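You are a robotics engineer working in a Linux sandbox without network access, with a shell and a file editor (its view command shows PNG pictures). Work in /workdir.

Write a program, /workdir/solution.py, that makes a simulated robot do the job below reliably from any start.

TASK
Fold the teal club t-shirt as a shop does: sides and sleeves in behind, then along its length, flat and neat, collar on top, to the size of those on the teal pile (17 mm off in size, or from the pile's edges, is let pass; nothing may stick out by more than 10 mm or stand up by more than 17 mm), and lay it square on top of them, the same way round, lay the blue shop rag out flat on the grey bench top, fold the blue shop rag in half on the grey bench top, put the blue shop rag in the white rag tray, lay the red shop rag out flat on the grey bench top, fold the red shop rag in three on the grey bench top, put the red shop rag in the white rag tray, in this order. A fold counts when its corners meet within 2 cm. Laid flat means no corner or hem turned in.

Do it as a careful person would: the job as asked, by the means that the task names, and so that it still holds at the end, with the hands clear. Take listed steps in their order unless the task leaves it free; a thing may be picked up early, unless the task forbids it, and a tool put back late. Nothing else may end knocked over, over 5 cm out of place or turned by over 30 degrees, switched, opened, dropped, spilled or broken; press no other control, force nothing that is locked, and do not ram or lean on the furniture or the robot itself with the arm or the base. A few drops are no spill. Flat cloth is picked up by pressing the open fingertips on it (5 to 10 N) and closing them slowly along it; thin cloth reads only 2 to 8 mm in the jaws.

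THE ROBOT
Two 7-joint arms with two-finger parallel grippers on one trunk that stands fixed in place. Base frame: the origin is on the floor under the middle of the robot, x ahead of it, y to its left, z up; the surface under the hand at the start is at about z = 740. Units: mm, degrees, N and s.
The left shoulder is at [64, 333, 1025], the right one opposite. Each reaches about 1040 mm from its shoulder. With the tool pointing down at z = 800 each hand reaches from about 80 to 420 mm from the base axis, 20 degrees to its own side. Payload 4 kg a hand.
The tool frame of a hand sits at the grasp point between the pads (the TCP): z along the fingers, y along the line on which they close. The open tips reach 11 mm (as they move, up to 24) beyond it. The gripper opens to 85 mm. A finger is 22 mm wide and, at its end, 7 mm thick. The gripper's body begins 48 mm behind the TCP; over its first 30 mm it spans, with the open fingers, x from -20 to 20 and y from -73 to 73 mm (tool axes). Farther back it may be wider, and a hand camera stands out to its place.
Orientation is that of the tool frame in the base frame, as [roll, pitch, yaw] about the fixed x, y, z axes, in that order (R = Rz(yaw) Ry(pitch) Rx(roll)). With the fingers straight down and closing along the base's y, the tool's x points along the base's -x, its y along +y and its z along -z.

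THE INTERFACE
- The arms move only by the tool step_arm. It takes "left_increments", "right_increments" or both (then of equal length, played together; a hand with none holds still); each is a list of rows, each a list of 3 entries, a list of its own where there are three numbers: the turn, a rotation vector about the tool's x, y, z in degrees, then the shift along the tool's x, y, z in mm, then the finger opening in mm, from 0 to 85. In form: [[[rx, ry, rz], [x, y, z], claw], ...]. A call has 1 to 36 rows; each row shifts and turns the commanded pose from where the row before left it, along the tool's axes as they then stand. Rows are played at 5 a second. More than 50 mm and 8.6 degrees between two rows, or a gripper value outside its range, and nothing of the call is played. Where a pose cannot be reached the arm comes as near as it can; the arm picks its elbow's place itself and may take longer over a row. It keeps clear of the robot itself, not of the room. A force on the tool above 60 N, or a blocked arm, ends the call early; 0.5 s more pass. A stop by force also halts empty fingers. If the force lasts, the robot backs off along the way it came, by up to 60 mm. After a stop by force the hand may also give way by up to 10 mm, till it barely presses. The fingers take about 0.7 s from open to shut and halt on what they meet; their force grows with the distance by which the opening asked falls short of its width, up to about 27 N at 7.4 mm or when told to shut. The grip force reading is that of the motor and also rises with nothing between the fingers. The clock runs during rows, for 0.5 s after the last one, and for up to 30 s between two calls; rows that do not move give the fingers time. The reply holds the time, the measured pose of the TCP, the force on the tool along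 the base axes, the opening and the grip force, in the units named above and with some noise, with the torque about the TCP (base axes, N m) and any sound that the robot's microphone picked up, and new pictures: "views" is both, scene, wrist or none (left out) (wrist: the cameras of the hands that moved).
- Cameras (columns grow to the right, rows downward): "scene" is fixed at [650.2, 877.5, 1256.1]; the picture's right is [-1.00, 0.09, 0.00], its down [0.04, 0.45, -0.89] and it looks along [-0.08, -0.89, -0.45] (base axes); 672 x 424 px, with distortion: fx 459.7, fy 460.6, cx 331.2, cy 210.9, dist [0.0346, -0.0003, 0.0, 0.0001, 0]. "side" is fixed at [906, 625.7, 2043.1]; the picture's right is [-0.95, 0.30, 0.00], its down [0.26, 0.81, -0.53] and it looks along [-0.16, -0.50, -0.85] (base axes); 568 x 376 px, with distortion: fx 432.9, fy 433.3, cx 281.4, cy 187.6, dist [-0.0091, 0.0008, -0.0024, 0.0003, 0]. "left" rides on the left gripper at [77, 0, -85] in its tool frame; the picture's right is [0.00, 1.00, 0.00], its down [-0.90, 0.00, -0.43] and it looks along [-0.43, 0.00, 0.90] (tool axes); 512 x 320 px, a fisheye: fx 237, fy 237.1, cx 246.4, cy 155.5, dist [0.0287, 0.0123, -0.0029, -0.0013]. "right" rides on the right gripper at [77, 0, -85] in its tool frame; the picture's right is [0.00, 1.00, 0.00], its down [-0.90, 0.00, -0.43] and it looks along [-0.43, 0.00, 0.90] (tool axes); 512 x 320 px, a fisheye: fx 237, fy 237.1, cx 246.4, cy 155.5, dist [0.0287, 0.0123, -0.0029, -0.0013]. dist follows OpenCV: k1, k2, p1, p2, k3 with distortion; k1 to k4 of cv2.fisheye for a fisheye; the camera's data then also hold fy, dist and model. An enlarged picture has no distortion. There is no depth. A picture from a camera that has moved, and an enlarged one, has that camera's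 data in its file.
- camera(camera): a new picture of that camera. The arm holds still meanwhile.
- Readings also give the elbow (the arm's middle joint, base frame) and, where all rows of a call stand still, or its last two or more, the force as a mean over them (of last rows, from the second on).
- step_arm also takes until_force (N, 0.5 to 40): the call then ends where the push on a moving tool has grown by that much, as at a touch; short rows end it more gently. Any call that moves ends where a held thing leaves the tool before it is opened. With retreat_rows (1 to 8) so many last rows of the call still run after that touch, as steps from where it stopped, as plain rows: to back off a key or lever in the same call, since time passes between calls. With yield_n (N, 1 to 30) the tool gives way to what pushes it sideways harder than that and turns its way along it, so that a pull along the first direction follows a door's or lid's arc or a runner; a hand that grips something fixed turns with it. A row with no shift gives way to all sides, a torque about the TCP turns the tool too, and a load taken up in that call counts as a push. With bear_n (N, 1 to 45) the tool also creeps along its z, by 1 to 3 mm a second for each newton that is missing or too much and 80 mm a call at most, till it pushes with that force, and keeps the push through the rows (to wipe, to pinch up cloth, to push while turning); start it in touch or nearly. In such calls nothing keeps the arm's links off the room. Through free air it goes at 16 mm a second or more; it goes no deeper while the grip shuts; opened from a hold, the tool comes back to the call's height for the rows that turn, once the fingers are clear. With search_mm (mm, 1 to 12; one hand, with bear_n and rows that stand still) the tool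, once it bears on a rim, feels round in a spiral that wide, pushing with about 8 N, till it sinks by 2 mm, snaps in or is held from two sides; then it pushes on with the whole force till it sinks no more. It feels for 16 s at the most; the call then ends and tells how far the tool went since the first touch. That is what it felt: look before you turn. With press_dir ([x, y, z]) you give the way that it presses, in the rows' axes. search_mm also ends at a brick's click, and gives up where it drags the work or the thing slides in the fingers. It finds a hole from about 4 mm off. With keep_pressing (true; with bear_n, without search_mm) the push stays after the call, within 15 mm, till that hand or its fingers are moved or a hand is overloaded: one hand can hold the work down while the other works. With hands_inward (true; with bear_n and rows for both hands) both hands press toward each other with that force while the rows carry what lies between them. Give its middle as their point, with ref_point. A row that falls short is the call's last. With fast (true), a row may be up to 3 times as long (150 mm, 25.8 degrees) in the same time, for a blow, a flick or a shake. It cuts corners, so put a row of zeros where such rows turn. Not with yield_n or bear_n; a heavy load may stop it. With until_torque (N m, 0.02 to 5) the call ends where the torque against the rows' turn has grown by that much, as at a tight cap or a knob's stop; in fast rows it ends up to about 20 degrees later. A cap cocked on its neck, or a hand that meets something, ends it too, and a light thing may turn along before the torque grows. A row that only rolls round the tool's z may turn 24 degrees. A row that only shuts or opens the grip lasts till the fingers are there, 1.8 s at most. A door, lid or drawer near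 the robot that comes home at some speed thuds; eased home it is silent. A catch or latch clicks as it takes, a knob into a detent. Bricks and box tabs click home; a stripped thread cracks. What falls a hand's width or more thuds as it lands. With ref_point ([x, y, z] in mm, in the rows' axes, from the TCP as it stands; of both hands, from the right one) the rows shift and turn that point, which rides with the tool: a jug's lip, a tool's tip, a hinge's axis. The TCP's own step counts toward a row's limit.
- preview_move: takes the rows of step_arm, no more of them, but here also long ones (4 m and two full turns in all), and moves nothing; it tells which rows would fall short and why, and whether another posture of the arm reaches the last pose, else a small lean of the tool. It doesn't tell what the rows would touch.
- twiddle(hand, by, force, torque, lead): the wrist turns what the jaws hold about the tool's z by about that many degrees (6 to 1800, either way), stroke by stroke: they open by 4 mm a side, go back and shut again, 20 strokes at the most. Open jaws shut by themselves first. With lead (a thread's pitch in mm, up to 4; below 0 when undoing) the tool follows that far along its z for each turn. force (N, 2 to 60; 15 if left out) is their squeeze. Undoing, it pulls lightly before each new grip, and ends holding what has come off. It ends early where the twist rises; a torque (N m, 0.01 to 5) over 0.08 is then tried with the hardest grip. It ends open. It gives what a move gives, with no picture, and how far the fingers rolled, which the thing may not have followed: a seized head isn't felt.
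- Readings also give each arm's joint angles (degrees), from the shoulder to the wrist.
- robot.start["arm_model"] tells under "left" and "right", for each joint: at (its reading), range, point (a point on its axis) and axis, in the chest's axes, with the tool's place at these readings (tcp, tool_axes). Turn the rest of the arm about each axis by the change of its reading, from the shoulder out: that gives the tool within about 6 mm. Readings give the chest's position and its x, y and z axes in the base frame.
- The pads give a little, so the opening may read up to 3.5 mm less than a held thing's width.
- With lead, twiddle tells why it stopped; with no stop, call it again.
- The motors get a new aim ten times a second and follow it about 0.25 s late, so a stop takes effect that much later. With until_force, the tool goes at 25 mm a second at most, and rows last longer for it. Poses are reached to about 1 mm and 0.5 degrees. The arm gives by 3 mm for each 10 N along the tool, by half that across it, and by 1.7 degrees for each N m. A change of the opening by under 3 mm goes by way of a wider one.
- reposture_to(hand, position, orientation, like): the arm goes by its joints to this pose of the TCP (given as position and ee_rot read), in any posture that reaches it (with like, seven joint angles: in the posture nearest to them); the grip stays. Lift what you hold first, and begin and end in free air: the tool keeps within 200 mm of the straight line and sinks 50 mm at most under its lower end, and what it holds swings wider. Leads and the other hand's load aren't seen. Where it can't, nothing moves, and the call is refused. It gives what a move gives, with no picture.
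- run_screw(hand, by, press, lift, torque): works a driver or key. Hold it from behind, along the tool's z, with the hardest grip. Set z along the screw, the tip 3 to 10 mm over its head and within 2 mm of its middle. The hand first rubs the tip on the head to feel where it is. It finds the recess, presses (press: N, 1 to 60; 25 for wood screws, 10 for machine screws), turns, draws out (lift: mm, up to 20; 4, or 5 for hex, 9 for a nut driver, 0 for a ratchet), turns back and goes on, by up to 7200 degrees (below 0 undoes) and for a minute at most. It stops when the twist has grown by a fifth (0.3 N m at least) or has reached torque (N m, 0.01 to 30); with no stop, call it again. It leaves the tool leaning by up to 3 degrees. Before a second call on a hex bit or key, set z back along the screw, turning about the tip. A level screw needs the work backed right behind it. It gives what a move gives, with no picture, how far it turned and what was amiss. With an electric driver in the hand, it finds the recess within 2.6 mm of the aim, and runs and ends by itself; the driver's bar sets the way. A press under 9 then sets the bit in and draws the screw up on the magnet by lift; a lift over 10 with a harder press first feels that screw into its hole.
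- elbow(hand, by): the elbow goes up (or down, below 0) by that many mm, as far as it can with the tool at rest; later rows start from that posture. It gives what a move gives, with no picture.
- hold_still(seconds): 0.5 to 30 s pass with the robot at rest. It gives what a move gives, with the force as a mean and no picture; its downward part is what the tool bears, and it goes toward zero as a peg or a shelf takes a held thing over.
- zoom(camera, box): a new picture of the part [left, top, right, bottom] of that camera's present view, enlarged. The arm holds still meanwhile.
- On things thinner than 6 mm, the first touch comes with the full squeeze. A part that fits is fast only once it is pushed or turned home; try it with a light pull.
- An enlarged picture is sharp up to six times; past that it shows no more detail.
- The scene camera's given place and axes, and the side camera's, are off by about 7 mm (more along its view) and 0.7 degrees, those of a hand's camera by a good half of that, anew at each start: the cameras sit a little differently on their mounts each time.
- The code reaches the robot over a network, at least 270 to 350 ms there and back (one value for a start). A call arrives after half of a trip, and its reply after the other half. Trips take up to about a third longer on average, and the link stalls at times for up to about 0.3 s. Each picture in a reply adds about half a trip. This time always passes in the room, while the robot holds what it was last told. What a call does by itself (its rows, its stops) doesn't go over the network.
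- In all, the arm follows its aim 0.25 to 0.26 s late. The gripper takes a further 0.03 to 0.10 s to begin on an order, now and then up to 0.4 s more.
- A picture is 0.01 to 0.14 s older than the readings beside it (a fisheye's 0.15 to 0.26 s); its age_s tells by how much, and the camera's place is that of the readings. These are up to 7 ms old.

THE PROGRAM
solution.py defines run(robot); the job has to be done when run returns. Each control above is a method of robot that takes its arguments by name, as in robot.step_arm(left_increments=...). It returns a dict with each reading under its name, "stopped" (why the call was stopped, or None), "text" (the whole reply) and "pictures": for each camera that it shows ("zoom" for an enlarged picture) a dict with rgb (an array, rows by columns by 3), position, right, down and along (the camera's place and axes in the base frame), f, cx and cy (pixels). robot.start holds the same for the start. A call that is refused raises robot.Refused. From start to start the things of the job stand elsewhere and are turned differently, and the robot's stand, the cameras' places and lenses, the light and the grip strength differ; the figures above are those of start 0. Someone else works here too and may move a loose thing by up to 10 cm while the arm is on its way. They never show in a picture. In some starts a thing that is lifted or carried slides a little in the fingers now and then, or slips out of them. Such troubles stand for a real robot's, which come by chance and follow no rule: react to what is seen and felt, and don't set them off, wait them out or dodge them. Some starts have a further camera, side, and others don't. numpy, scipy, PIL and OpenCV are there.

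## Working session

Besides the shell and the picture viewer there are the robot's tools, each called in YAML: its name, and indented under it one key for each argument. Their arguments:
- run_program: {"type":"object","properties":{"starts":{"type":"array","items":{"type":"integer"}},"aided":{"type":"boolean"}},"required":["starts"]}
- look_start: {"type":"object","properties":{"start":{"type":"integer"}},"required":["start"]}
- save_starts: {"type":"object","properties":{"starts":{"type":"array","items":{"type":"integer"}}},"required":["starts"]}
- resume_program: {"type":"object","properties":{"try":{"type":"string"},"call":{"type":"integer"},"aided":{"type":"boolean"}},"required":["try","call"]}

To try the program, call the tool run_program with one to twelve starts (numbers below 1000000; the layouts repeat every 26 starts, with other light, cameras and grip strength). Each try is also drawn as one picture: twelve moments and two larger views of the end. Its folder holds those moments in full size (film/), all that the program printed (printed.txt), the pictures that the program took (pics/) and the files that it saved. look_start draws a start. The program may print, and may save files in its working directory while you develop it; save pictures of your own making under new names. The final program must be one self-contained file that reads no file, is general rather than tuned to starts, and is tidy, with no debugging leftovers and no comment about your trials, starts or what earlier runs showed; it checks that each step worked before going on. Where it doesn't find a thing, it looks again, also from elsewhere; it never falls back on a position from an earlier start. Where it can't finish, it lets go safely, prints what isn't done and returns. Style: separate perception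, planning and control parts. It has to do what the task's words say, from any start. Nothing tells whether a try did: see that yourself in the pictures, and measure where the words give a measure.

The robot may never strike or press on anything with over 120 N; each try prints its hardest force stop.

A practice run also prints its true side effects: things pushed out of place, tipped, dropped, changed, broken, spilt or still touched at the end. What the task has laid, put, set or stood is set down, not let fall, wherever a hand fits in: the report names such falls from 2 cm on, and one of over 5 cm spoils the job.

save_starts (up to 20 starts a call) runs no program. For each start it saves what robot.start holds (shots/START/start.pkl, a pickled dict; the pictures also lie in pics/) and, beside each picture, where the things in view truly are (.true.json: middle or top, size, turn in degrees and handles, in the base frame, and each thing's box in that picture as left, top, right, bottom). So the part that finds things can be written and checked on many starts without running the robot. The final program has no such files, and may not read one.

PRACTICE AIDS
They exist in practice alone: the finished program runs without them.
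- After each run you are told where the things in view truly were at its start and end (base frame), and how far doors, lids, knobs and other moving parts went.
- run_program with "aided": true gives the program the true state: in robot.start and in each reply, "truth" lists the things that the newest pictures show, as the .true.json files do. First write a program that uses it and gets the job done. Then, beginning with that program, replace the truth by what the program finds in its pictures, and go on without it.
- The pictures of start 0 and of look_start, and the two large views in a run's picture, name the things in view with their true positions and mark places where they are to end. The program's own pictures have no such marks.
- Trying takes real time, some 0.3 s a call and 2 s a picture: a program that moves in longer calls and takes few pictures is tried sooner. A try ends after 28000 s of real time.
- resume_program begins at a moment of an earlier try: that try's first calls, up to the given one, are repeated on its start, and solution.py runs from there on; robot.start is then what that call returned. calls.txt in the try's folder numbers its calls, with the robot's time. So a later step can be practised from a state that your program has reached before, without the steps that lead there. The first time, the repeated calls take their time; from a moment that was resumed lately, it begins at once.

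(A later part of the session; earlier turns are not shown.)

```bash
cd /workdir; cat src/h_ctl.py src/i_eyes.py
```

```text
# ======================================================================================
# Control
# ======================================================================================

class Slip(Trouble):
    """The fingers did not get the cloth, or lost it."""


class Body:
    """Moves the arms along poses, after checking the way against the joints and the room."""

    CALL_ROWS = 36
    CLEAR = BENCH + 150

    def __init__(self, robot, room):
        self.robot, self.room = robot, room
        chest = np.array(robot.start["chest position"], float)
        self.arms = {h: Arm(robot.start["arm_model"][h], chest) for h in HANDS}
        self.reply = dict(robot.start)
        self.opening = {h: min(85.0, self.width(h)) for h in HANDS}

    def resting(self):
        """The balls of each arm at its resting place."""
        return {h: self.arms[h].balls(self.posture(h, self.rest(h))) for h in HANDS}

    def note(self, reply):
        self.reply.update(reply)
        return reply

    def joints(self, hand):
        return np.array(self.reply[hand + "_joint angles"], float)

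    def pose(self, hand):
        return self.arms[hand].pose_of(np.array(self.reply[hand + "_position"], float),
                                       self.reply[hand + "_ee_rot"], self.joints(hand))

    def tip(self, hand):
        pose = self.pose(hand)
        return pose[:3] + tool_axes(pose) @ fingertips(self.width(hand))

    def width(self, hand):
        return float(self.reply[hand + "_width"])

    def picture(self, hand):
        return self.note(self.robot.camera(camera=hand))["pictures"][hand]

    def enlarged(self, hand, box):
        return self.note(self.robot.zoom(camera=hand, box=[int(v) for v in box]))["pictures"]["zoom"]

    def passable(self, ways, twist=360.0):
        """Whether these ways can be gone; an arm that is too near to something may not come nearer."""
        now = {h: self.arms[h].balls(self.joints(h))[None] for h in HANDS}
        balls = dict(now)
        for hand, rows in in_step({h: self.pose(h) for h in ways}, ways, 55).items():
            traced = self.arms[hand].trace(self.joints(hand), rows, twist)
            if traced is None or self.room.arm_gap(traced[1]) < min(0, self.room.arm_gap(now[hand])) - 4:
                return False
            balls[hand] = traced[1]
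        return arms_apart(*balls.values()) > min(0, arms_apart(*now.values())) - 4

    def swing_gap(self, steps):
        """The least gap that is left when the arms go by their joints, one after the other, to these postures."""
        joints, gaps = {h: self.joints(h) for h in HANDS}, [0.0]
        for hand, _, posture in steps:
            balls, other = self.arms[hand].sweep(joints[hand], posture), self.arms[OTHER[hand]].balls(joints[OTHER[hand]])
            gaps += [self.room.arm_gap(balls) - min(0, self.room.arm_gap(balls[0])), balls[:, -1, 2].min() - BENCH - 85,
                     arms_apart(balls, other) - min(0, arms_apart(balls[0], other))]
            joints[hand] = posture
        return min(gaps)

    def swing(self, targets):
        """Brings the arms by their joints to poses and postures, if need be by way of their resting places."""
        rests = {h: (h, self.rest(h), self.posture(h, self.rest(h))) for h in HANDS}
        ends = {h: (h, *targets[h]) for h in HANDS}
        plans = [[rests[h] for h in first] + [ends[h] for h in order]
                 for count in range(3) for first in itertools.permutations(HANDS, count) for order in (HANDS, HANDS[::-1])]
        for steps in plans:
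            if self.swing_gap(steps) < -6:
                continue
            try:
                for hand, pose, posture in steps:
                    if np.abs(posture - self.joints(hand)).max() > 3:
                        angles = Rotation.from_matrix(tool_axes(pose)).as_euler("xyz", degrees=True)
                        self.note(self.robot.reposture_to(hand=hand, position=pose[:3].tolist(),
                                                          orientation=angles.tolist(), like=posture.tolist()))
            except self.robot.Refused:
                continue
            if all(length(self.pose(h)[:3] - targets[h][0][:3]) < 20 for h in HANDS):
                return True
        return False

    def posture(self, hand, pose):
        """Joint angles for a pose that keep the arm clear of the room."""
        arm = self.arms[hand]
        for swivel in (0, 35, -35, 70, -70):
            joints = arm.natural(pose, swivel)
            if joints is not None and self.room.arm_gap(arm.balls(joints)) > 0:
                return joints
        raise NoWay("the arm finds no posture there")

    def play(self, rows, openings=None, **options):
        """Plays rows of poses; openings gives a hand one opening, or one for each row. Tells why it stopped early."""
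        count = len(next(iter(rows.values())))
        claws = {h: np.broadcast_to((openings or {}).get(h, self.opening[h]), count) for h in rows}
        for first in range(0, count, self.CALL_ROWS):
            calls = {}
            for h in rows:
                last, steps = self.pose(h) if first == 0 else rows[h][first - 1], []
                for pose, claw in list(zip(rows[h], claws[h]))[first:first + self.CALL_ROWS]:
                    axes = tool_axes(last)
                    turn = np.degrees(turn_vector(axes.T @ tool_axes(pose)))
                    steps.append([turn.round(3).tolist(), (axes.T @ (pose[:3] - last[:3])).round(3).tolist(),
                                  round(float(claw), 2)])
                    last = pose
                calls[h + "_increments"] = steps
                self.opening[h] = steps[-1][2]
            try:
                stopped = self.note(self.robot.step_arm(**calls, **options))["stopped"]
            except self.robot.Refused as refusal:
                stopped = str(refusal) or "a move was refused"
            if stopped:
                return stopped
        return None

    def follow(self, ways, pace=45.0, openings=None, **options):
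        """Goes through the poses on straight lines."""
        return self.play(in_step({h: self.pose(h) for h in ways}, ways, pace), openings, **options)

    def go(self, ways, pace=45.0, openings=None, within=12.0):
        """Follows ways, and checks that their end was reached."""
        stopped = self.follow(ways, pace, openings)
        if stopped or any(length(self.pose(h)[:3] - ways[h][-1][:3]) > within for h in ways):
            raise Trouble(stopped or "an arm fell short")

    def above(self, hand, pose):
        """A pose over this one, clear of everything on the bench."""
        return pose if pose[2] >= self.CLEAR else self.arms[hand].posed((*pose[:2], self.CLEAR), pose[3], pose[4:])

    def aside(self, hand, poses, by):
        """A hand's pose drawn back toward its resting place and away from the other hand."""
        pose = poses[hand]
        way = self.rest(hand)[:2] - pose[:2]
        return shifted(pose, unit(unit(way) + 0.7 * unit(pose[:2] - poses[OTHER[hand]][:2])) * min(by, length(way) + 40))

    def rest(self, hand, yaw=None):
        """The hand's resting place, turned as nearly to a yaw as is easy."""
        place = (390.0, max(SIDE[hand] * 400.0, self.room.right + 150), 1080.0)
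        middle = self.arms[hand].mid_yaw(place)
        return self.arms[hand].posed(place, middle if yaw is None else np.clip(yaw, middle - 90, middle + 90))

    def travel(self, goals, openings, then=None, postures=None, retry=True):
        """Brings the empty hands to goals, in postures from which they can go on through then.

        postures are known to allow that. A hand without a goal goes out of the way.
        """
        goals = {h: goals[h] if h in goals else self.rest(h, self.pose(h)[3]) for h in HANDS}
        highs = {h: self.above(h, goals[h]) for h in HANDS}
        rises = {h: [self.above(h, self.pose(h))] for h in HANDS}
        steps = len(next(iter(then.values()))) if then else 0
        onward = {h: [goals[h]] + (then or {}).get(h, [goals[h]] * steps) for h in HANDS}
        if self.passable({h: rises[h] + [highs[h]] + onward[h] for h in HANDS}, 100 if retry else 360):
            self.go({h: rises[h] + [highs[h], goals[h]] for h in HANDS}, openings=openings)
            return
        if any(self.pose(h)[2] < self.CLEAR - 5 for h in HANDS):
            self.follow(rises)
            parting = {h: [self.aside(h, {k: self.pose(k) for k in HANDS}, 130)] for h in HANDS}
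            if arms_apart(*(self.arms[h].balls(self.joints(h)) for h in HANDS)) < 60 and self.passable(parting):
                self.follow(parting)
        if self.swing_in(goals, highs, postures or {}, openings):
            return
        if not retry:
            raise NoWay("the hands cannot get there")
        self.withdraw()
        self.travel(goals, openings, then, postures, retry=False)

    def swing_in(self, goals, highs, postures, openings):
        """Swings the arms to waiting places and goes on to the goals, with both hands at once or one by one."""
        for spreads in sorted(itertools.product((0, 130, 260, 390), repeat=2), key=sum):
            targets, balls = {}, {}
            for hand, spread in zip(HANDS, spreads):
                start = goals[hand] if hand in postures else highs[hand]
                known = postures[hand] if hand in postures else self.posture(hand, start)
                wait = self.aside(hand, highs, spread)
                traced = self.arms[hand].trace(known, [*np.linspace(start, highs[hand], 4), *np.linspace(highs[hand], wait, 6)])
                if traced and self.room.arm_gap(traced[1]) > -6:
                    targets[hand], balls[hand] = (wait, traced[0]), traced[1]
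            if len(targets) < 2:
                continue
            orders = [[HANDS]] * bool(arms_apart(*balls.values()) > -8)
            orders += [[(a,), (b,)] for a, b in itertools.permutations(HANDS)
                       if min(arms_apart(balls[a], balls[b][-1]), arms_apart(balls[a][0], balls[b]) + 18) > 10]
            if orders and self.swing(targets):
                for hands in orders[0]:
                    self.go({h: [highs[h], goals[h]] for h in hands}, openings=openings)
                return True
        return False

    def withdraw(self):
        """Raises the elbows and takes the hands to their resting places on straight lines, as far as they can go."""
        for hand in 2 * HANDS:
            if np.abs(self.joints(hand)[[0, 2]]).max() > 100:
                with contextlib.suppress(self.robot.Refused):
                    self.note(self.robot.elbow(hand=hand, by=150))
            pose = self.pose(hand)
            way = {hand: [self.above(hand, pose), self.rest(hand, pose[3])]}
            if length(pose[:3] - way[hand][-1][:3]) > 40 and self.passable(way):
                self.follow(way)


class Fingers:
    """Pinches cloth, carries it and lets it go."""

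    EMPTY = 0.6

    def __init__(self, body):
        self.body = body

    @staticmethod
    def ways(holds, stops):
        return {hold.hand: [hold.pose(stop) for stop in stops] for hold in holds}

    def pinch(self, holds):
        """Takes the grips, in postures that allow the stops to come; a hand that gets nothing tries again, wider."""
        body = self.body
        body.travel({hold.hand: hold.pinch for hold in holds}, {hold.hand: hold.grip.opening for hold in holds},
                    {hold.hand: hold.way for hold in holds}, {hold.hand: hold.posture for hold in holds})
        hook('hover', holds)
        self.shut(holds)
        for wider in (8, 14):
            empty = [hold for hold in holds if body.width(hold.hand) < (hold.grip.least if wider == 8 else self.EMPTY)]
            if empty:
                hook('again', [(hold.hand, body.width(hold.hand)) for hold in empty])
                again = {hold.hand: hold.pinch for hold in empty}
                body.follow({h: [shifted(body.pose(h), up=20)] for h in again})
                body.go({h: [shifted(pose, up=up) for up in (12, 12, 12, 0)] for h, pose in again.items()},
                        openings={hold.hand: hold.grip.opening + wider for hold in empty})
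                self.shut(empty)
        hook('pinched', holds)
        self.check(holds)

    def shut(self, holds):
        """Presses the open fingertips on the cloth and closes them along it."""
        body = self.body
        shares, sink = np.array([1, 1, 1, 1, *np.linspace(1, 0, V['n'] + 1)[1:], 0]), 5.0
        for _ in range(3):
            rows, openings = {}, {}
            for hold in holds:
                pose, width = body.pose(hold.hand), body.width(hold.hand)
                slide = hold.grip.slide * width / hold.grip.opening
                tip, grip = pose[:3] + tool_axes(pose) @ fingertips(), hold.grip
                tilted = [tool_at(tip, pose[3], pose[4:] - (grip.tilt(share * width) - grip.tilt(width)) * grip.outward, fingertips())
                          for share in shares]
                rows[hold.hand] = [shifted(tilted[k], (1 - share) * slide + (0.3 * (k % 2), 0), -sink * min(k + 1, 2) / 2)
                                   for k, share in enumerate(shares)]
                openings[hold.hand] = shares * max(width, 0) * (width > 8)
            if not body.play(rows, openings, bear_n=V['press']):
                break
            shares, sink = shares[2:], 0.0

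    def check(self, holds):
        if any(self.body.width(hold.hand) < self.EMPTY for hold in holds):
            raise Slip("the fingers are empty")

    def carry(self, holds, stops, first=False):
        body = self.body
        ways, paces = self.ways(holds, stops), [stop.pace for stop in stops]
        if first:
            ways, paces = {h: [shifted(body.pose(h), up=16)] + way for h, way in ways.items()}, [16] + paces
        try:
            if V['film']:
                for k, pace in enumerate(paces):
                    body.go({h: [way[k]] for h, way in ways.items()}, pace, within=30)
                    hook('film', holds)
            else:
                body.go(ways, paces, within=30)
        finally:
            self.check(holds)

    def stretch(self, holds, most):
        """Draws the hands apart till the cloth is taut, and tells how far apart they then are."""
        body = self.body
        a, b = (body.tip(hold.hand)[:2] for hold in holds)
        apart = unit(a - b) * max(most - length(a - b), 10) / 2
        body.follow({hold.hand: [shifted(body.pose(hold.hand), sign * apart)] for hold, sign in zip(holds, (1, -1))},
                    pace=5, until_force=V['taut'])
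        self.check(holds)
        a, b = (body.tip(hold.hand)[:2] for hold in holds)
        return length(a - b)

    def let_go(self, holds, move):
        hook('laid', holds)
        (self.unroll if move.unroll else self.stroke)(holds, move)
        hook('released', holds)

    def stroke(self, holds, move):
        """Opens the fingers and strokes the edge of the cloth outward as they leave it."""
        body = self.body
        path = [(0, 0)] * 2 + [(move.stroke * k / 3, move.rise * k / 3) for k in (1, 2, 3)] * (move.stroke > 0)
        path += [(move.stroke, 16), (move.stroke, 56)]
        body.play({hold.hand: [shifted(body.pose(hold.hand), out * way, up) for out, up in path]
                   for hold, way in zip(holds, move.ways)},
                  {hold.hand: max(move.opening, body.width(hold.hand) + 17) for hold in holds})

    def unroll(self, holds, move):
        """Sets the fingers down, draws the cloth back with the inner one till its edge lies flat, and forward again."""
        body = self.body
        rows, openings = {}, {}
        for hold, way in zip(holds, move.ways):
            pose, out = body.pose(hold.hand), rotated(hold.grip.outward, move.stops[-1].turn)
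            jaws = unit(tool_axes(pose)[:2, 1])
            jaws *= np.sign(jaws @ out)
            back = -move.back * out
            path = [(np.array([0.3 * (k % 2), 0]), 0) for k in range(3)]
            path += [(back * k / 5, move.opening * k / 5) for k in range(1, 6)]
            path += [(back + (move.stroke * way - back) * k / 5, move.opening) for k in range(6)]
            rows[hold.hand] = [shifted(pose, inner + jaws * opening / 2, -2) for inner, opening in path]
            openings[hold.hand] = np.array([opening for _, opening in path], float)
        if body.play(rows, openings, bear_n=V['kpress']):
            body.play({h: [body.pose(h)] * 3 for h in rows}, dict.fromkeys(rows, move.opening))
        body.follow({h: [shifted(body.pose(h), up=45)] for h in rows})

    def smooth(self, hold, path):
        """Presses the fingertips along a path: places of the inner finger, outward from the grip's spot, and openings."""
        body, hand, grip, axes = self.body, hold.hand, hold.grip, tool_axes(hold.pinch)
        jaws = unit(axes[:2, 1]) * np.sign(axes[:2, 1] @ grip.outward)

        def pose(inner, opening, height):
            shift = axes @ (fingertips(grip.opening) - fingertips(opening))
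            return shifted(hold.pinch, shift[:2] + jaws * (inner + opening / 2), shift[2] + height - Stance.HOVER)

        path = [path[0]] * 3 + [*path, path[-1]]
        body.travel({hand: pose(*path[0], 35)}, {hand: path[0][1]}, {hand: [pose(*path[0], 5)]}, {hand: hold.posture})
        body.go({hand: [pose(*path[0], 5)]})
        body.play({hand: [shifted(pose(*step, 0), (0.3 * (k % 2), 0)) for k, step in enumerate(path)]},
                  {hand: [opening for _, opening in path]}, bear_n=V['ipress'])
        body.follow({hand: [shifted(body.pose(hand), up=45)]})

    def pat(self, hold, stops):
        """Takes the shut fingers through stops."""
        self.body.travel({hold.hand: hold.pinch}, {hold.hand: 2}, {hold.hand: hold.way}, {hold.hand: hold.posture})
        self.body.go(self.ways([hold], stops), 48)

    def put_down(self):
        """Lowers whatever the hands still hold, over the middle of the bench if they can, and opens them."""
        body, room = self.body, self.body.room
        shut = [h for h in HANDS if body.opening[h] < 1]
        full = [h for h in shut if body.width(h) > self.EMPTY]
        if not shut:
            return
        tips = {h: body.tip(h) for h in shut}
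        if full and max(tips[h][2] for h in full) > BENCH + 60:
            middle = np.mean([tips[h][:2] for h in full], axis=0)
            for share in (1, 0.5, 0):
                shift, ways = share * (np.clip(middle, (480, -60), (620, 160)) - middle), {}
                for h, tip in tips.items():
                    place = tip[:2] + shift
                    near = min(box.distance(place) for box in (room.pile, room.tray)) < 50
                    low = (PILE_TOP + 15 if near else BENCH + 20) + 130 * (h not in full)
                    ways[h] = [body.arms[h].posed((*place, z), body.pose(h)[3], point=fingertips()) for z in (tip[2], low)]
                if body.passable(ways):
                    body.follow(ways)
                    break
        body.play({h: [shifted(body.pose(h), up=up) for up in (0, 0, 15, 45)] for h in shut}, dict.fromkeys(shut, 34))


class Eyes:
    """Takes the hands' cameras to where they are needed and keeps the room up to date."""

    WHOLE = Grid((170, -760), (1010, 860), 3.0)
    SEARCH = [Box(centre, (1, 0), (380, 520)).outline()
              for centre in itertools.product((430, 760), (0, 400, -350))]

    def __init__(self, body):
        self.body, self.room = body, body.room
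        self.mounts, self.colours, self.sample = {}, {}, None

    def view(self, hand, picture):
        return View(picture, self.mounts[hand], self.colours[hand])

    def survey(self):
        """Looks over the bench, calibrates the cameras and finds everything."""
        body, room, shots = self.body, self.room, []
        for x, ys, height, turn in ((480, (460, -330), 540, 0), (620, (290, -290), 480, 80), (660, (200, -200), 270, -50)):
            yaws = {h: 180 - turn * SIDE[h] for h in HANDS}
            body.travel({h: body.arms[h].posed((x, y, BENCH + height), yaws[h], -10 * direction(yaws[h]), CAMERA_ON_TOOL)
                         for h, y in zip(HANDS, ys)}, dict.fromkeys(HANDS, 85))
            shots += [(h, body.picture(h)) for h in HANDS]
            room.right = bench_end(Sight(self.WHOLE, BENCH, [View(shots[1][1], bench_colour=bench_colour(View(shots[1][1])))]), -1) + 15
        self.mounts = calibrate(shots)
        self.colours = {h: bench_colour(View(picture)) for h, picture in shots[2:4]}
        views = [self.view(*shot) for shot in shots]
        self.sample = views[0]
        room.left = bench_end(Sight(self.WHOLE, BENCH, views[:1]), 1)
        room.right = bench_end(Sight(self.WHOLE, BENCH, views[1:2]), -1)
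        self.note_pile(views[0])
        self.note_tray(views[1])
        if not room.pile:
            self.search("pile", self.note_pile)
        if not room.tray:
            self.search("tray", self.note_tray)
        sight = Sight(self.WHOLE, BENCH + 3, views[:4])
        for cloth in CLOTHS:
            mask = self.patch(sight, cloth)
            if mask is not None:
                room.cloths[cloth] = Shape(sight, mask)

    def glance(self, outline):
        """A view of as much of an outline as can be seen at once, and the hand that has it."""
        for hand, pose in camera_poses(self.body.arms, self.sample, outline)[:6]:
            try:
                self.body.travel({hand: pose}, dict.fromkeys(HANDS, 85))
            except Trouble:
                continue
            return hand, self.view(hand, self.body.picture(hand))
        raise Trouble("no camera can be brought there")

    def closer(self, hand, view, outline, z):
        """An enlarged view of an outline."""
        spots = view.project(outline, z)
        size = np.array(view.rgb.shape[1::-1]) - 1
        box = [*np.clip(spots.min(0) - 10, 0, size - 40), *np.clip(spots.max(0) + 10, 40, size)]
        return self.view(hand, self.body.enlarged(hand, box))

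    def search(self, name, note, first=()):
        for outline in [*first, *self.SEARCH]:
            hand, view = self.glance(outline)
            if note(view):
                return hand, view
        raise Trouble(f"the {name} is not to be found")

    def note_pile(self, view):
        known = self.room.pile
        found = find_pile(Sight(self.WHOLE, PILE_TOP, [view]), known.centre if known else None)
        if found and view.sees(found.outline(5), PILE_TOP).all() and np.abs(found.size - PILE_SIZE).max() < 22:
            self.room.pile = found
            return True
        return False

    def note_tray(self, view):
        wall = view.meet(view.rays((400.0, self.room.right), BENCH), TRAY_RIM)[1]
        found = find_tray(Sight(self.WHOLE, TRAY_RIM, [view]), wall)
        if found and view.sees(found.outline(), TRAY_RIM).sum() >= 3:
            self.room.tray = found
            return True
        return False

    def pile(self):
        hand, view = self.search("pile", self.note_pile, [self.room.pile.outline(50)] * 2)
        box = self.room.pile
        close = self.closer(hand, view, box.outline(20), PILE_TOP)
        self.room.pile = find_pile(Sight(Grid.around(box.outline(), 40, 1.0), PILE_TOP, [view, close])) or box
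        return self.room.pile

    def tray(self):
        self.search("tray", self.note_tray, [self.room.tray.outline(30)] * 2)
        return self.room.tray

    def patch(self, sight, cloth, with_pile=False):
        places = sight.grid.places()
        without = (places[..., 1] > self.room.left + 60) | (places[..., 1] < self.room.right - 30)
        if cloth == "teal" and not with_pile:
            without |= sight.taken_by(self.room.pile, PILE_TOP)
        found = sight.cloths(cloth, 4000, without)
        return found[0] if found else None

    def look(self, cloth, expected=None, z=BENCH + 3, with_pile=False):
        """The shape of a cloth, from as many views as it takes to see all of it."""
        if expected is None and cloth in self.room.cloths:
            expected = self.room.cloths[cloth].rim
        areas = list(self.SEARCH) if expected is None else [Box.around(expected, (1, 0)).outline(25), *self.SEARCH]
        views, outline = [], None
        for _ in range(len(areas) + 2):
            if outline is None and not areas:
                break
            hand, view = self.glance(areas.pop(0) if outline is None else outline)
            views.append(view)
            sight = Sight(self.WHOLE, z, views)
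            mask = self.patch(sight, cloth, with_pile)
            if mask is None:
                continue
            cut, points = sight.cut_off(mask), sight.grid.points(mask)
            if len(cut) and len(views) < 4:
                outline = Box.around(cut, (1, 0)).outline(70)
                continue
            views.append(self.closer(hand, view, points, z))
            sight = Sight(Grid.around(points, 70, 1.0), z, views)
            mask = self.patch(sight, cloth, with_pile)
            if mask is not None:
                self.room.cloths[cloth] = Shape(sight, mask)
                hook('look', cloth, self.room.cloths[cloth], views)
                return self.room.cloths[cloth]
        raise Trouble(f"the {CLOTHS[cloth]} is not to be found")
```

```bash
cd /workdir; cat src/e_see.py src/f_fit.py
```

```text
# ======================================================================================
# Perception: things on the bench
# ======================================================================================

class Box:
    """A rectangle on the bench: its middle, the way its length points, its length and width."""

    def __init__(self, centre, axis, size):
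        self.centre, self.axis, self.size = np.array(centre, float), unit(axis), np.array(size, float)

    @classmethod
    def around(cls, points, hint):
        """The least rectangle round the points, with the axis that lies nearest to hint."""
        centre, size, angle = cv2.minAreaRect(np.asarray(points, np.float32))
        quarters = round(wrap(heading(hint) - angle) / 90)
        return cls(centre, direction(angle + 90 * quarters), size[::-1] if quarters % 2 else size)

    def at(self, along, across):
        return self.centre + along * self.axis + across * left_of(self.axis)

    def local(self, places):
        return (np.asarray(places) - self.centre) @ np.array([self.axis, left_of(self.axis)]).T

    def outline(self, margin=0.0):
        half = self.size / 2 + margin
        return np.array([self.at(*(half * signs)) for signs in ((1, 1), (1, -1), (-1, -1), (-1, 1))])

    def reaching(self, points):
        """This box with the end that its axis points to moved out to the farthest of these points."""
        more = self.local(points)[:, 0].max() - self.size[0] / 2
        return Box(self.at(more / 2, 0), self.axis, self.size + (more, 0))

    def distance(self, places):
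        return np.linalg.norm(np.maximum(np.abs(self.local(places)) - self.size / 2, 0), axis=-1)


class Sight:
    """Pictures merged into one top view of colours, measured against the bench's colour."""

    def __init__(self, grid, z, views):
        self.grid, self.z = grid, z
        self.colours = np.zeros(grid.shape + (3,), np.float32)
        self.merit = np.zeros(grid.shape)
        self.slant = np.zeros(grid.shape + (2,))
        for view in views:
            self.add(view)

    def add(self, view):
        image, seen = view.top(self.grid, self.z)
        colours = log_colours(image, 1.0 / self.grid.cell + 0.2) - (0, *view.bench_colour)
        bare = seen & (np.abs(colours[..., 1:]) < 0.05).all(-1)
        colours[..., 0] -= np.median(colours[..., 0][bare]) if bare.any() else 4.7
        height = view.place[2] - self.z
        slant = (view.place[:2] - self.grid.places()) / height
        merit = seen * view.focal[0] / height / (1 + (slant ** 2).sum(-1))
        better = merit > self.merit
        self.colours[better], self.merit[better], self.slant[better] = colours[better], merit[better], slant[better]

    def taken_by(self, box, top):
        """Where the pictures show a box of this height."""
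        places = self.grid.places()
        return (box.distance(places) < 14) | (box.distance(places + self.slant * (top - self.z)) < 6)

    def tint(self, name):
        bright, red, blue = np.moveaxis(self.colours, -1, 0)
        return (self.merit > 0) & {
            "teal": (red < -0.22) & (blue < -0.6 * red) & (blue > -0.2),
            "blue": (blue > 0.2) & (red < 0) & (blue > -0.9 * red),
            "red": (red > 0.42) & (blue > -0.2) & (blue < 0.04),
            "pink": (red > 0.13) & (red < 0.65) & (blue > 0.035) & (blue < 0.2),
            "bench": (np.abs(red) < 0.045) & (np.abs(blue) < 0.1)}[name]

    def cloths(self, colour, least, without=False):
        """The patches of this colour, with their prints, of at least so many square mm; largest first."""
        mask = self.tint(colour)
        if colour == "teal":
            near = ndimage.distance_transform_edt(~mask) * self.grid.cell < 22
            printed = self.tint("pink") | ((self.colours[..., 0] > 0.4) & ndimage.binary_erosion(
                near, iterations=round(22 / self.grid.cell)))
            mask |= near & printed
        mask = ndimage.binary_opening(ndimage.binary_closing(mask) & ~np.asarray(without))
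        labels, count = ndimage.label(mask)
        found = [ndimage.binary_fill_holes(labels == 1 + i) for i, size in enumerate(np.bincount(labels.ravel())[1:])
                 if size * self.grid.cell ** 2 > least / 2]
        return sorted((m for m in found if self.area(m) > least), key=self.area, reverse=True)

    def area(self, mask):
        return mask.sum() * self.grid.cell ** 2

    def cut_off(self, mask):
        """The places at which a patch runs out of what was seen."""
        unseen = ndimage.binary_dilation(self.merit == 0, iterations=3, border_value=1)
        return self.grid.points(mask & unseen)


def bench_colour(view):
    image, seen = view.top(Grid((250, -400), (750, 400), 4.0), BENCH)
    tints = log_colours(image)[seen][:, 1:]
    usual = np.median(tints, axis=0)
    return np.median(tints[(np.abs(tints - usual) < 0.08).all(-1)], axis=0)


def bench_end(sight, side):
    """The first edge, going out to one side, that runs straight along the whole bench."""
    grid = sight.grid
    places = grid.places()
    things = sight.tint("teal") | sight.tint("blue") | sight.tint("red") | (sight.merit == 0)
    band = (places[..., 0] > 220) & ~ndimage.binary_dilation(things, iterations=6)
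    steps = ndimage.gaussian_filter(sight.colours, (2, 1, 0), (0, 1, 0)) * (1, 4, 4)
    columns = np.flatnonzero((band.sum(0) * grid.cell > 150) & (side * places[0, :, 1] > 400))[::-side]
    strength = np.array([length(np.median(steps[band[:, c], c], axis=0)) for c in columns])
    first = np.flatnonzero(strength > 0.35 * strength.max())[0]
    return places[0, columns[first + strength[first:first + 3].argmax()], 1]


def find_pile(sight, near=None):
    """The top shirt of the pile, its axis pointing to the collar; None if it isn't in view."""
    pink = sight.tint("pink")
    best, found = 0.0, None
    for mask in sight.cloths("teal", 20000):
        points, flower = sight.grid.points(mask), sight.grid.points(mask & pink)
        if sight.area(mask & pink) < 1200:
            continue
        box = Box.around(points, points.mean(0) - flower.mean(0))
        filled = sight.area(mask) / box.size.prod()
        if filled > best and (near is None or length(box.centre - near) < 160):
            best, found = filled, box
    return found


def find_tray(sight, wall):
    """The tray's rim, in a top view at the rim's height; wall is where that view leaves the bench."""
    grid = sight.grid
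    bright, red, _ = np.moveaxis(sight.colours, -1, 0)
    places = grid.places()
    known = (sight.merit > 0) & (places[..., 0] > 200) & (places[..., 1] > wall)
    known &= ~ndimage.binary_dilation(sight.tint("red") | sight.tint("blue") | sight.tint("teal"), iterations=3)
    white = known * (np.clip(red / 0.08, 0, 1) + np.clip(bright / 0.3, 0, 1) - 0.9).astype(np.float32)
    slopes = [known * ndimage.gaussian_filter(bright, 1.5 / grid.cell, order) / grid.cell for order in ((1, 0), (0, 1))]
    stamp = Grid((-210, -210), (210, 210), grid.cell)
    tries = []
    for angle in range(0, 180, 4):
        shape = stamp.fill(Box((0, 0), direction(angle), TRAY_SIZE).outline()).astype(np.float32)
        score = cv2.filter2D(white, -1, shape / shape.sum(), borderType=cv2.BORDER_CONSTANT)
        tries.append((score.max(), *grid.place(np.unravel_index(score.argmax(), score.shape)), angle))
    score, *rough = max(tries)
    if score < 0.1:
        return None

    def edge(guess):
        box = Box(guess[:2], direction(guess[2]), TRAY_SIZE)
        corners, total = box.outline(), 0.0
        for a, b in zip(corners, np.roll(corners, 1, 0)):
            along, out = np.linspace(a, b, 40), unit((a + b) / 2 - box.centre)
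            total += np.clip(out[0] * grid.read(slopes[0], along) + out[1] * grid.read(slopes[1], along),
                             -0.02, 0.05).mean()
        return total

    for steps in ((4, 4, 1.5), (1, 1, 0.4)):
        rough = max((rough + np.multiply(k, steps) for k in itertools.product(range(-3, 4), repeat=3)), key=edge)
    return Box(rough[:2], direction(rough[2]), TRAY_SIZE)


# ======================================================================================
# Perception: how a cloth lies
# ======================================================================================
# A pattern is a cloth's outline when it lies flat. The shirt's points are (down from
# the collar, across from the middle); a rag's are measured from its middle.

SHIRT_HALF = [(14, 0), (11, 28), (0, 51), (9, 60), (45, 138), (110, 249), (189, 194), (163, 153), (178, 158), (431, 157)]
SHIRT = np.array(SHIRT_HALF + [(down, -across) for down, across in SHIRT_HALF[:0:-1]], float)
SHIRT_LENGTH = SHIRT[:, 0].max()
RAG_SIDE = 272.0
RAG = RAG_SIDE / 2 * np.array([(1, 1), (1, -1), (-1, -1), (-1, 1)], float)


def rotated(points, degrees):
    axis = direction(degrees)
    return np.asarray(points, float) @ np.array([axis, left_of(axis)])


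class Lie:
    """A pattern on the bench; with a crease (bearing, offset), what lies beyond that line is folded over."""

    def __init__(self, pattern, x, y, angle, *crease):
        self.pattern, self.origin, self.angle = pattern, np.array([x, y], float), angle
        self.normal, self.offset = (direction(crease[0]), crease[1]) if crease else (np.zeros(2), 1e4)
        self.creased = bool(crease)
        self.score = 0.0

    def spread(self, points):
        return self.origin + rotated(points, self.angle)

    def beyond(self, places):
        return (places - self.origin) @ self.normal - self.offset

    def mirror(self, places):
        return places - 2 * self.beyond(places)[..., None] * self.normal

    def over(self, point):
        return self.beyond(self.spread(point)) > 0

    def at(self, point):
        place = self.spread(point)
        return self.mirror(place) if self.over(point) else place

    def way(self, point, vector):
        """The direction on the bench that a direction of the pattern takes at a point."""
        return unit(self.at(np.add(point, unit(vector))) - self.at(point))

    def clearance(self, point):
        """How far a point keeps from the other layer."""
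        if not self.creased:
            return 1e3
        twin = self.mirror(self.spread(point))
        return -cv2.pointPolygonTest(self.spread(self.pattern).astype(np.float32), tuple(twin), True)

    def shadow(self, grid):
        outline = self.spread(self.pattern)
        if not self.creased:
            return grid.fill(outline)
        kept = Box(self.origin + self.normal * (self.offset - 400), self.normal, (800, 1600))
        return (grid.fill(outline) | grid.fill(self.mirror(outline))) & grid.fill(kept.outline())


class Corner:
    """A square corner of an outline: its tip, the ways that its two sides take, and how far these run straight."""

    def __init__(self, tip, ways, runs, flaw):
        self.tip, self.ways, self.runs, self.flaw = tip, ways, runs, flaw
        self.outward = -unit(ways[0] + ways[1])


class Shape:
    """A cloth's outline as seen from above."""

    def __init__(self, sight, mask):
        self.sight, self.grid, self.mask = sight, sight.grid, mask
        self.points = self.grid.points(mask)
        self.centre = self.points.mean(0)
        self.area = sight.area(mask)
        self.printed = sight.area(mask & sight.tint("pink")) > 150
        depth = ndimage.distance_transform_edt(mask) - ndimage.distance_transform_edt(~mask)
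        self.depth = (depth - 0.5 * np.sign(depth)) * self.grid.cell
        self.middle = self.grid.place(np.unravel_index(depth.argmax(), depth.shape))
        cells = max(cv2.findContours(mask.astype(np.uint8), cv2.RETR_EXTERNAL, cv2.CHAIN_APPROX_NONE)[0], key=len)
        rim = self.grid.place(cells[:, 0, ::-1])
        way = np.concatenate([[0], np.cumsum(np.linalg.norm(np.diff(rim, axis=0), axis=1))])
        self.rim = np.stack([np.interp(np.arange(0, way[-1], 2.0), way, rim[:, i]) for i in range(2)], -1)

    def inside(self, places):
        """How far places lie within the outline."""
        return self.grid.read(self.depth, np.reshape(places, (-1, 2))).reshape(np.shape(places)[:-1])

    def outward(self, place, radius=30.0):
        near = self.points[np.linalg.norm(self.points - place, axis=1) < radius]
        return unit(place - near.mean(0)) if len(near) else unit(place - self.centre)

    def tip(self, place, outward, radius):
        """The point near a place that stands out farthest in a direction."""
        gaps = np.linalg.norm(self.rim - place, axis=1)
        near = self.rim[gaps <= max(radius, gaps.min())]
        return near[(near @ outward).argmax()]

    def edge(self, place, outward, reach):
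        """Where the outline crosses a line through a place."""
        line = place + np.arange(reach, -reach, -1.0)[:, None] * outward
        within = np.flatnonzero(self.inside(line) > 0)
        return line[within[0]] if len(within) else self.tip(place, outward, 0)

    def bluntness(self, tip):
        """How much cloth lies round a tip, against what lies round a square corner."""
        return np.count_nonzero(np.linalg.norm(self.points - tip, axis=1) < 26) * self.grid.cell ** 2 / (math.pi * 26 ** 2 / 4)

    def side(self, index, sense):
        """The line that the outline follows from one of its points on, how far it strays from it, and how far it runs."""
        ahead = self.rim[(index + sense * np.arange(5, 150)) % len(self.rim)]
        middle = ahead[:22].mean(0)
        way = np.linalg.svd(ahead[:22] - middle)[2][0]
        way *= np.sign(way @ (ahead[21] - ahead[0]))
        count = 12
        while count < len(ahead) - 1 and np.abs((ahead[:count] - ahead[0]) @ left_of(unit(ahead[count] - ahead[0]))).max() < 6:
            count += 1
        return middle, way, np.abs((ahead[:22] - middle) @ left_of(way)).max(), length(ahead[count - 5] - self.rim[index])

    def corners(self):
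        """The outline's square corners."""
        before, after = np.roll(self.rim, 20, 0), np.roll(self.rim, -20, 0)
        middles = (before + after) / 2
        height = np.linalg.norm(self.rim - middles, axis=1) * (self.inside(middles) > 0)
        found = []
        for i in np.flatnonzero((height == ndimage.maximum_filter1d(height, 31, mode="wrap")) & (height > 16)):
            points, ways, strays, runs = zip(self.side(i, 1), self.side(i, -1))
            askew = abs(abs(wrap(heading(ways[0]) - heading(ways[1]))) - 90)
            if askew < 22:
                meeting = points[0] + ways[0] * np.linalg.solve(np.array(ways).T, points[1] - points[0])[0]
                missing = max(-self.inside(meeting) - 3, 0)
                if missing < 9 and max(strays) < 5:
                    tip = self.tip(meeting, -unit(ways[0] + ways[1]), 15)
                    found.append(Corner(tip, ways, runs, askew + 2 * missing + 3 * max(strays)))
        return found

    def box(self, hint):
        """The rectangle along which most of the outline runs, with the axis that lies nearest to hint."""
        box = Box.around(self.rim, hint)
        for _ in range(2):
            shares, sides, slopes = np.linspace(-0.35, 0.35, 15), [], []
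            for quarter in range(4):
                out = direction(heading(box.axis) + 90 * quarter)
                half, along = box.size[quarter % 2] / 2, shares * box.size[1 - quarter % 2]
                reach = [(self.edge(box.centre + half * out + s * left_of(out), out, 45) - box.centre) @ out for s in along]
                sides.append(np.median(reach))
                slopes.append(np.polyfit(along, reach, 1)[0])
            turn = -math.degrees(np.average(slopes, weights=box.size[[1, 0, 1, 0]] ** 2))
            box = Box(box.at((sides[0] - sides[2]) / 2, (sides[1] - sides[3]) / 2), rotated(box.axis, turn),
                      (sides[0] + sides[2], sides[1] + sides[3]))
        return box

    def straight_sides(self):
        """Bearings and places of the longest straight sides of the convex hull."""
        hull = cv2.approxPolyDP(cv2.convexHull(self.rim.astype(np.float32)), 9, True)[:, 0].astype(float)
        sides = sorted(zip(hull, np.roll(hull, 1, 0)), key=lambda side: -length(side[0] - side[1]))[:4]
        normals = [left_of(unit(a - b)) for a, b in sides]
        return [(heading(n * np.sign(n @ (a - self.centre))), (a + b) / 2) for n, (a, b) in zip(normals, sides)]

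    def refit(self, pattern, *guesses, count=1):
        """The lie that covers this outline best, found from the best few of these guesses."""
        grid = Grid.around(self.rim, 60, 3.0)
        mask = self.inside(grid.places()) > 0

        def misfit(values):
            shadow = Lie(pattern, *values).shadow(grid)
            return -np.count_nonzero(shadow & mask) / np.count_nonzero(shadow | mask)

        tries = []
        for guess in sorted(guesses, key=misfit)[:count]:
            steps = np.diag([10.0, 10.0, 4.0, 4.0, 10.0][:len(guess)])
            tries.append(minimize(misfit, guess, method="Nelder-Mead", options={
                "initial_simplex": np.vstack([guess, guess + steps]), "xatol": 0.4, "fatol": 1e-3}))
        best = min(tries, key=lambda result: result.fun)
        lie = Lie(pattern, *best.x)
        lie.score = -best.fun
        return lie

    def fit(self, pattern):
        """The pattern laid flat and the pattern with one crease that cover this outline best."""
        angles = range(0, 90 if pattern is RAG else 360, 8)
        stamp = Grid.around([(0, 0)], np.linalg.norm(pattern, axis=1).max() + 8, 8.0)
        stamps = [stamp.fill(rotated(pattern, angle)).astype(np.float32) for angle in angles]
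        middle = np.argwhere(stamps[0]).mean(0)
        flat = [np.array([*(self.centre - rotated(stamp.place(middle), angle)), angle]) for angle in angles]
        creased = []
        wide = Grid.around(self.centre, 600, 8.0)
        for bearing, place in self.straight_sides():
            normal = direction(bearing)
            places = wide.places()
            places -= 2 * np.maximum((places - place) @ normal, 0)[..., None] * normal
            unfolded = (self.inside(places) > 0).astype(np.float32)
            for angle, shape in zip(angles, stamps):
                cover = cv2.filter2D(unfolded, -1, shape, borderType=cv2.BORDER_CONSTANT)
                origin = wide.place(np.unravel_index(cover.argmax(), cover.shape))
                creased.append(np.array([*origin, angle, bearing, (place - origin) @ normal]))
        return self.refit(pattern, *flat, count=3), self.refit(pattern, *creased, count=8)
```

```bash
cd /workdir; cat tools/b.sh tools/m.sh tools/sum.sh tools/seq.py; ls tools exp runs | head -150; cat exp/e22.py
```

```text
#!/bin/bash
cd /workdir; cat src/[a-y]_*.py src/dev_starts.py src/z_dev.py exp/$1.py > solution.py
#!/bin/bash
cd /workdir
one(){ timeout 400 python3 tools/mock.py $1 $FLIP 2>&1 | tail -1 | tr '\n' ' '; echo "plans $(grep -c PLAN out/mock_$1/log.txt) repo $(grep -c reposture out/mock_$1/log.txt)"; grep -E "TROUBLE|Error|^Trouble|^NoWay${MORE}" out/mock_$1/log.txt | head -${N:-6} | cut -c1-200; }
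export -f one; printf '%s\n' "$@" | xargs -P2 -I{} bash -c 'one {} > out/m_{}.txt'; for s in "$@"; do cat out/m_$s.txt; done
#!/bin/bash
r=$1;shift;for s in "$@"; do echo -n "$s: "; f=/workdir/runs/${r}_start$s/log.txt; [ $r = m ] && f=/workdir/out/mock_$s/log.txt; grep -v '^  #' $f | awk '/^VAR/{printf "\n   %s\n     ",substr($0,5)} /^LOOK/{printf "%d:%d ",$2,$7/1000;k=""} /^FLAT True/{printf "FLAT "} /^KIND/{k=$2; if($2=="xx")k=k} /^PLAN/{printf "%s ",k?k:$2} /^AGAIN/{printf "+ "} /^TROUBLE/{printf "![%s] ",substr($0,9,46)} /^Traceback/{printf "CRASH "}'; echo; done
import sys,pickle,cv2,numpy as np
# seq.py scale run:start:a-b[,c] ...  one row each
sc=float(sys.argv[1]);R=[]
for a in sys.argv[2:]:
    ims=[]
    for part in a.split('+'):
        r,s,ns=part.split(':');N=[]
        for p in ns.split(','):
            q=[int(v) for v in p.split('-')];N+=range(q[0],q[-1]+1)
        for n in N:
            d=pickle.load(open(f'runs/{r}_start{s}/s{n:02d}.pkl','rb'));im=cv2.imdecode(d['colours'],1)
            m=np.unpackbits(d['mask'])[:np.prod(d['shape'])].reshape(d['shape']);ys,xs=np.nonzero(m)
            im=im[max(ys.min()-12,0):ys.max()+12,max(xs.min()-12,0):xs.max()+12]
            im=cv2.resize(im,None,fx=sc,fy=sc,interpolation=cv2.INTER_AREA if sc<1 else cv2.INTER_CUBIC);im=np.clip(im*1.3,0,255).astype(np.uint8)
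            t=d['truth'];cv2.putText(im,'%s:%d'%(s,n)+(' h%d'%(t['top_z']-740) if t else ''),(2,12),0,0.45,(0,255,255),1);ims.append(im)
    H=max(i.shape[0] for i in ims);R.append(np.hstack([np.pad(i,((0,H-i.shape[0]),(0,2),(0,0))) for i in ims]))
W=max(r.shape[1] for r in R)
im=np.vstack([np.pad(r,((0,2),(0,W-r.shape[1]),(0,0))) for r in R]);cv2.imwrite('out/c.png',im);print(im.shape)
exp:
count
e1.py
e10.py
e11.py
e12.py
e13.py
e14.py
e15.py
e16.py
e17.py
e18.py
e19.py
e2.py
e20.py
e21.py
e22.py
e3.py
e4.py
e5.py
e6.py
e7.py
e8.py
e9.py
rg.py
spec.txt
t1.py
t2.py
t3.py
t4.py
t5.py

runs:
003_start0
004_start0
005_start0
005_start2
005_start4
006_start0
006_start10
006_start2
006_start4
006_start5
006_start6
006_start7
006_start9
007_start0
007_start2
007_start5
007_start7
008_start0
008_start1
008_start11
008_start14
008_start15
008_start16
008_start19
008_start3
008_start5
008_start7
008_start8
008_start9
009_start0
009_start1
009_start11
009_start14
009_start15
009_start16
009_start19
009_start3
009_start5
009_start7
009_start8
009_start9
010_start1
010_start16
010_start2
010_start9
011_start0
011_start1
011_start11
011_start15
011_start16
011_start19
011_start2
011_start3
011_start5
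011_start7
011_start8
011_start9
012_start15
013_start19
014_start15
015_start15
016_start15
017_start15
018_start15
019_start0
019_start1
019_start11
019_start14
019_start15
019_start19
019_start2
019_start3
019_start5
019_start7
019_start8
019_start9
020_start0
020_start1
020_start11
020_start14
020_start15
020_start19
020_start2
020_start3
020_start5
020_start7
020_start8
020_start9
021_start0
021_start1
021_start11
021_start14
021_start15
021_start19
021_start2
021_start3
021_start5
021_start7
021_start8
021_start9
022_start0
022_start1
022_start11
022_start14
022_start15
022_start19
022_start2
022_start3
022_start5
022_start7
022_start8
022_start9
023_start0
023_start1
023_start11
023_start14
023_start15
def worst(J,W,shape,box,order):
    t=D['R'].truth[NAMES[W.cloth]];P=np.array(t['own_corners'],float);C=box.local(P[:,:2])[order]
    if W.layers==2: return np.array([length(C[0]-C[2]),length(C[1]-C[3])])
    sg=-np.sign(C[:2,0].mean());E=np.c_[sg*C[:,0]+box.size[0]/2,box.size[1]/2-np.abs(C[:,1])];E[2:,0]=box.size[0]-E[2:,0];return np.linalg.norm(E,axis=1)
def main(J,start):
    k=int(open('/workdir/exp/count').read());open('/workdir/exp/count','w').write(str(k+1))
    S=eval(open('/workdir/exp/spec.txt').read().split('\n')[k]);R=D['R'];print(S);log('SPEC',S)
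    survey(J,'s8');n=S.pop('n',2);reps=S.pop('reps',3);W=RagWork(J,'blue',n);film=S.pop('film',0);snap=S.pop('snap',0);tray=S.pop('tray',0);V['snap']=S.pop('fsnap',0)
    if n==2: V.update(rwipe=16,rrise=4)
    V.update(S)
    shape=J.eyes.look('blue',np.array([[370,0],[660,0],[660,280],[370,280.]]));P0=np.array(R.truth[NAMES['blue']]['own_corners'],float);b0=shape.box((1,0))
    log('VAR F%d'%n);shape,box=W.fold(shape);L0=Box(b0.centre,box.axis,b0.size).local(P0[:,:2]);order=np.lexsort((L0[:,1]>0,L0[:,0]>0))
    print('fold',worst(J,W,shape,box,order),box.size,R.t)
    for i in range(reps):
        V.update(film=film>i,snap=snap>i);log('VAR T%d.%d'%(n,i))
        try: shape,box=W.put_away(shape,box,None if tray and i==reps-1 else Box(np.array([520.,120]),left_of(rotated(box.axis,15*(-1)**i)),TRAY_SIZE))
        except Trouble as e: print('TROUBLE',e);log('TROUBLE',e);J.fingers.put_down();return
        w=worst(J,W,shape,box,order);print('T',i,w,box.size,'h',R.truth[NAMES['blue']]['top_z']-740,R.t)
        if w.max()>30: return
```

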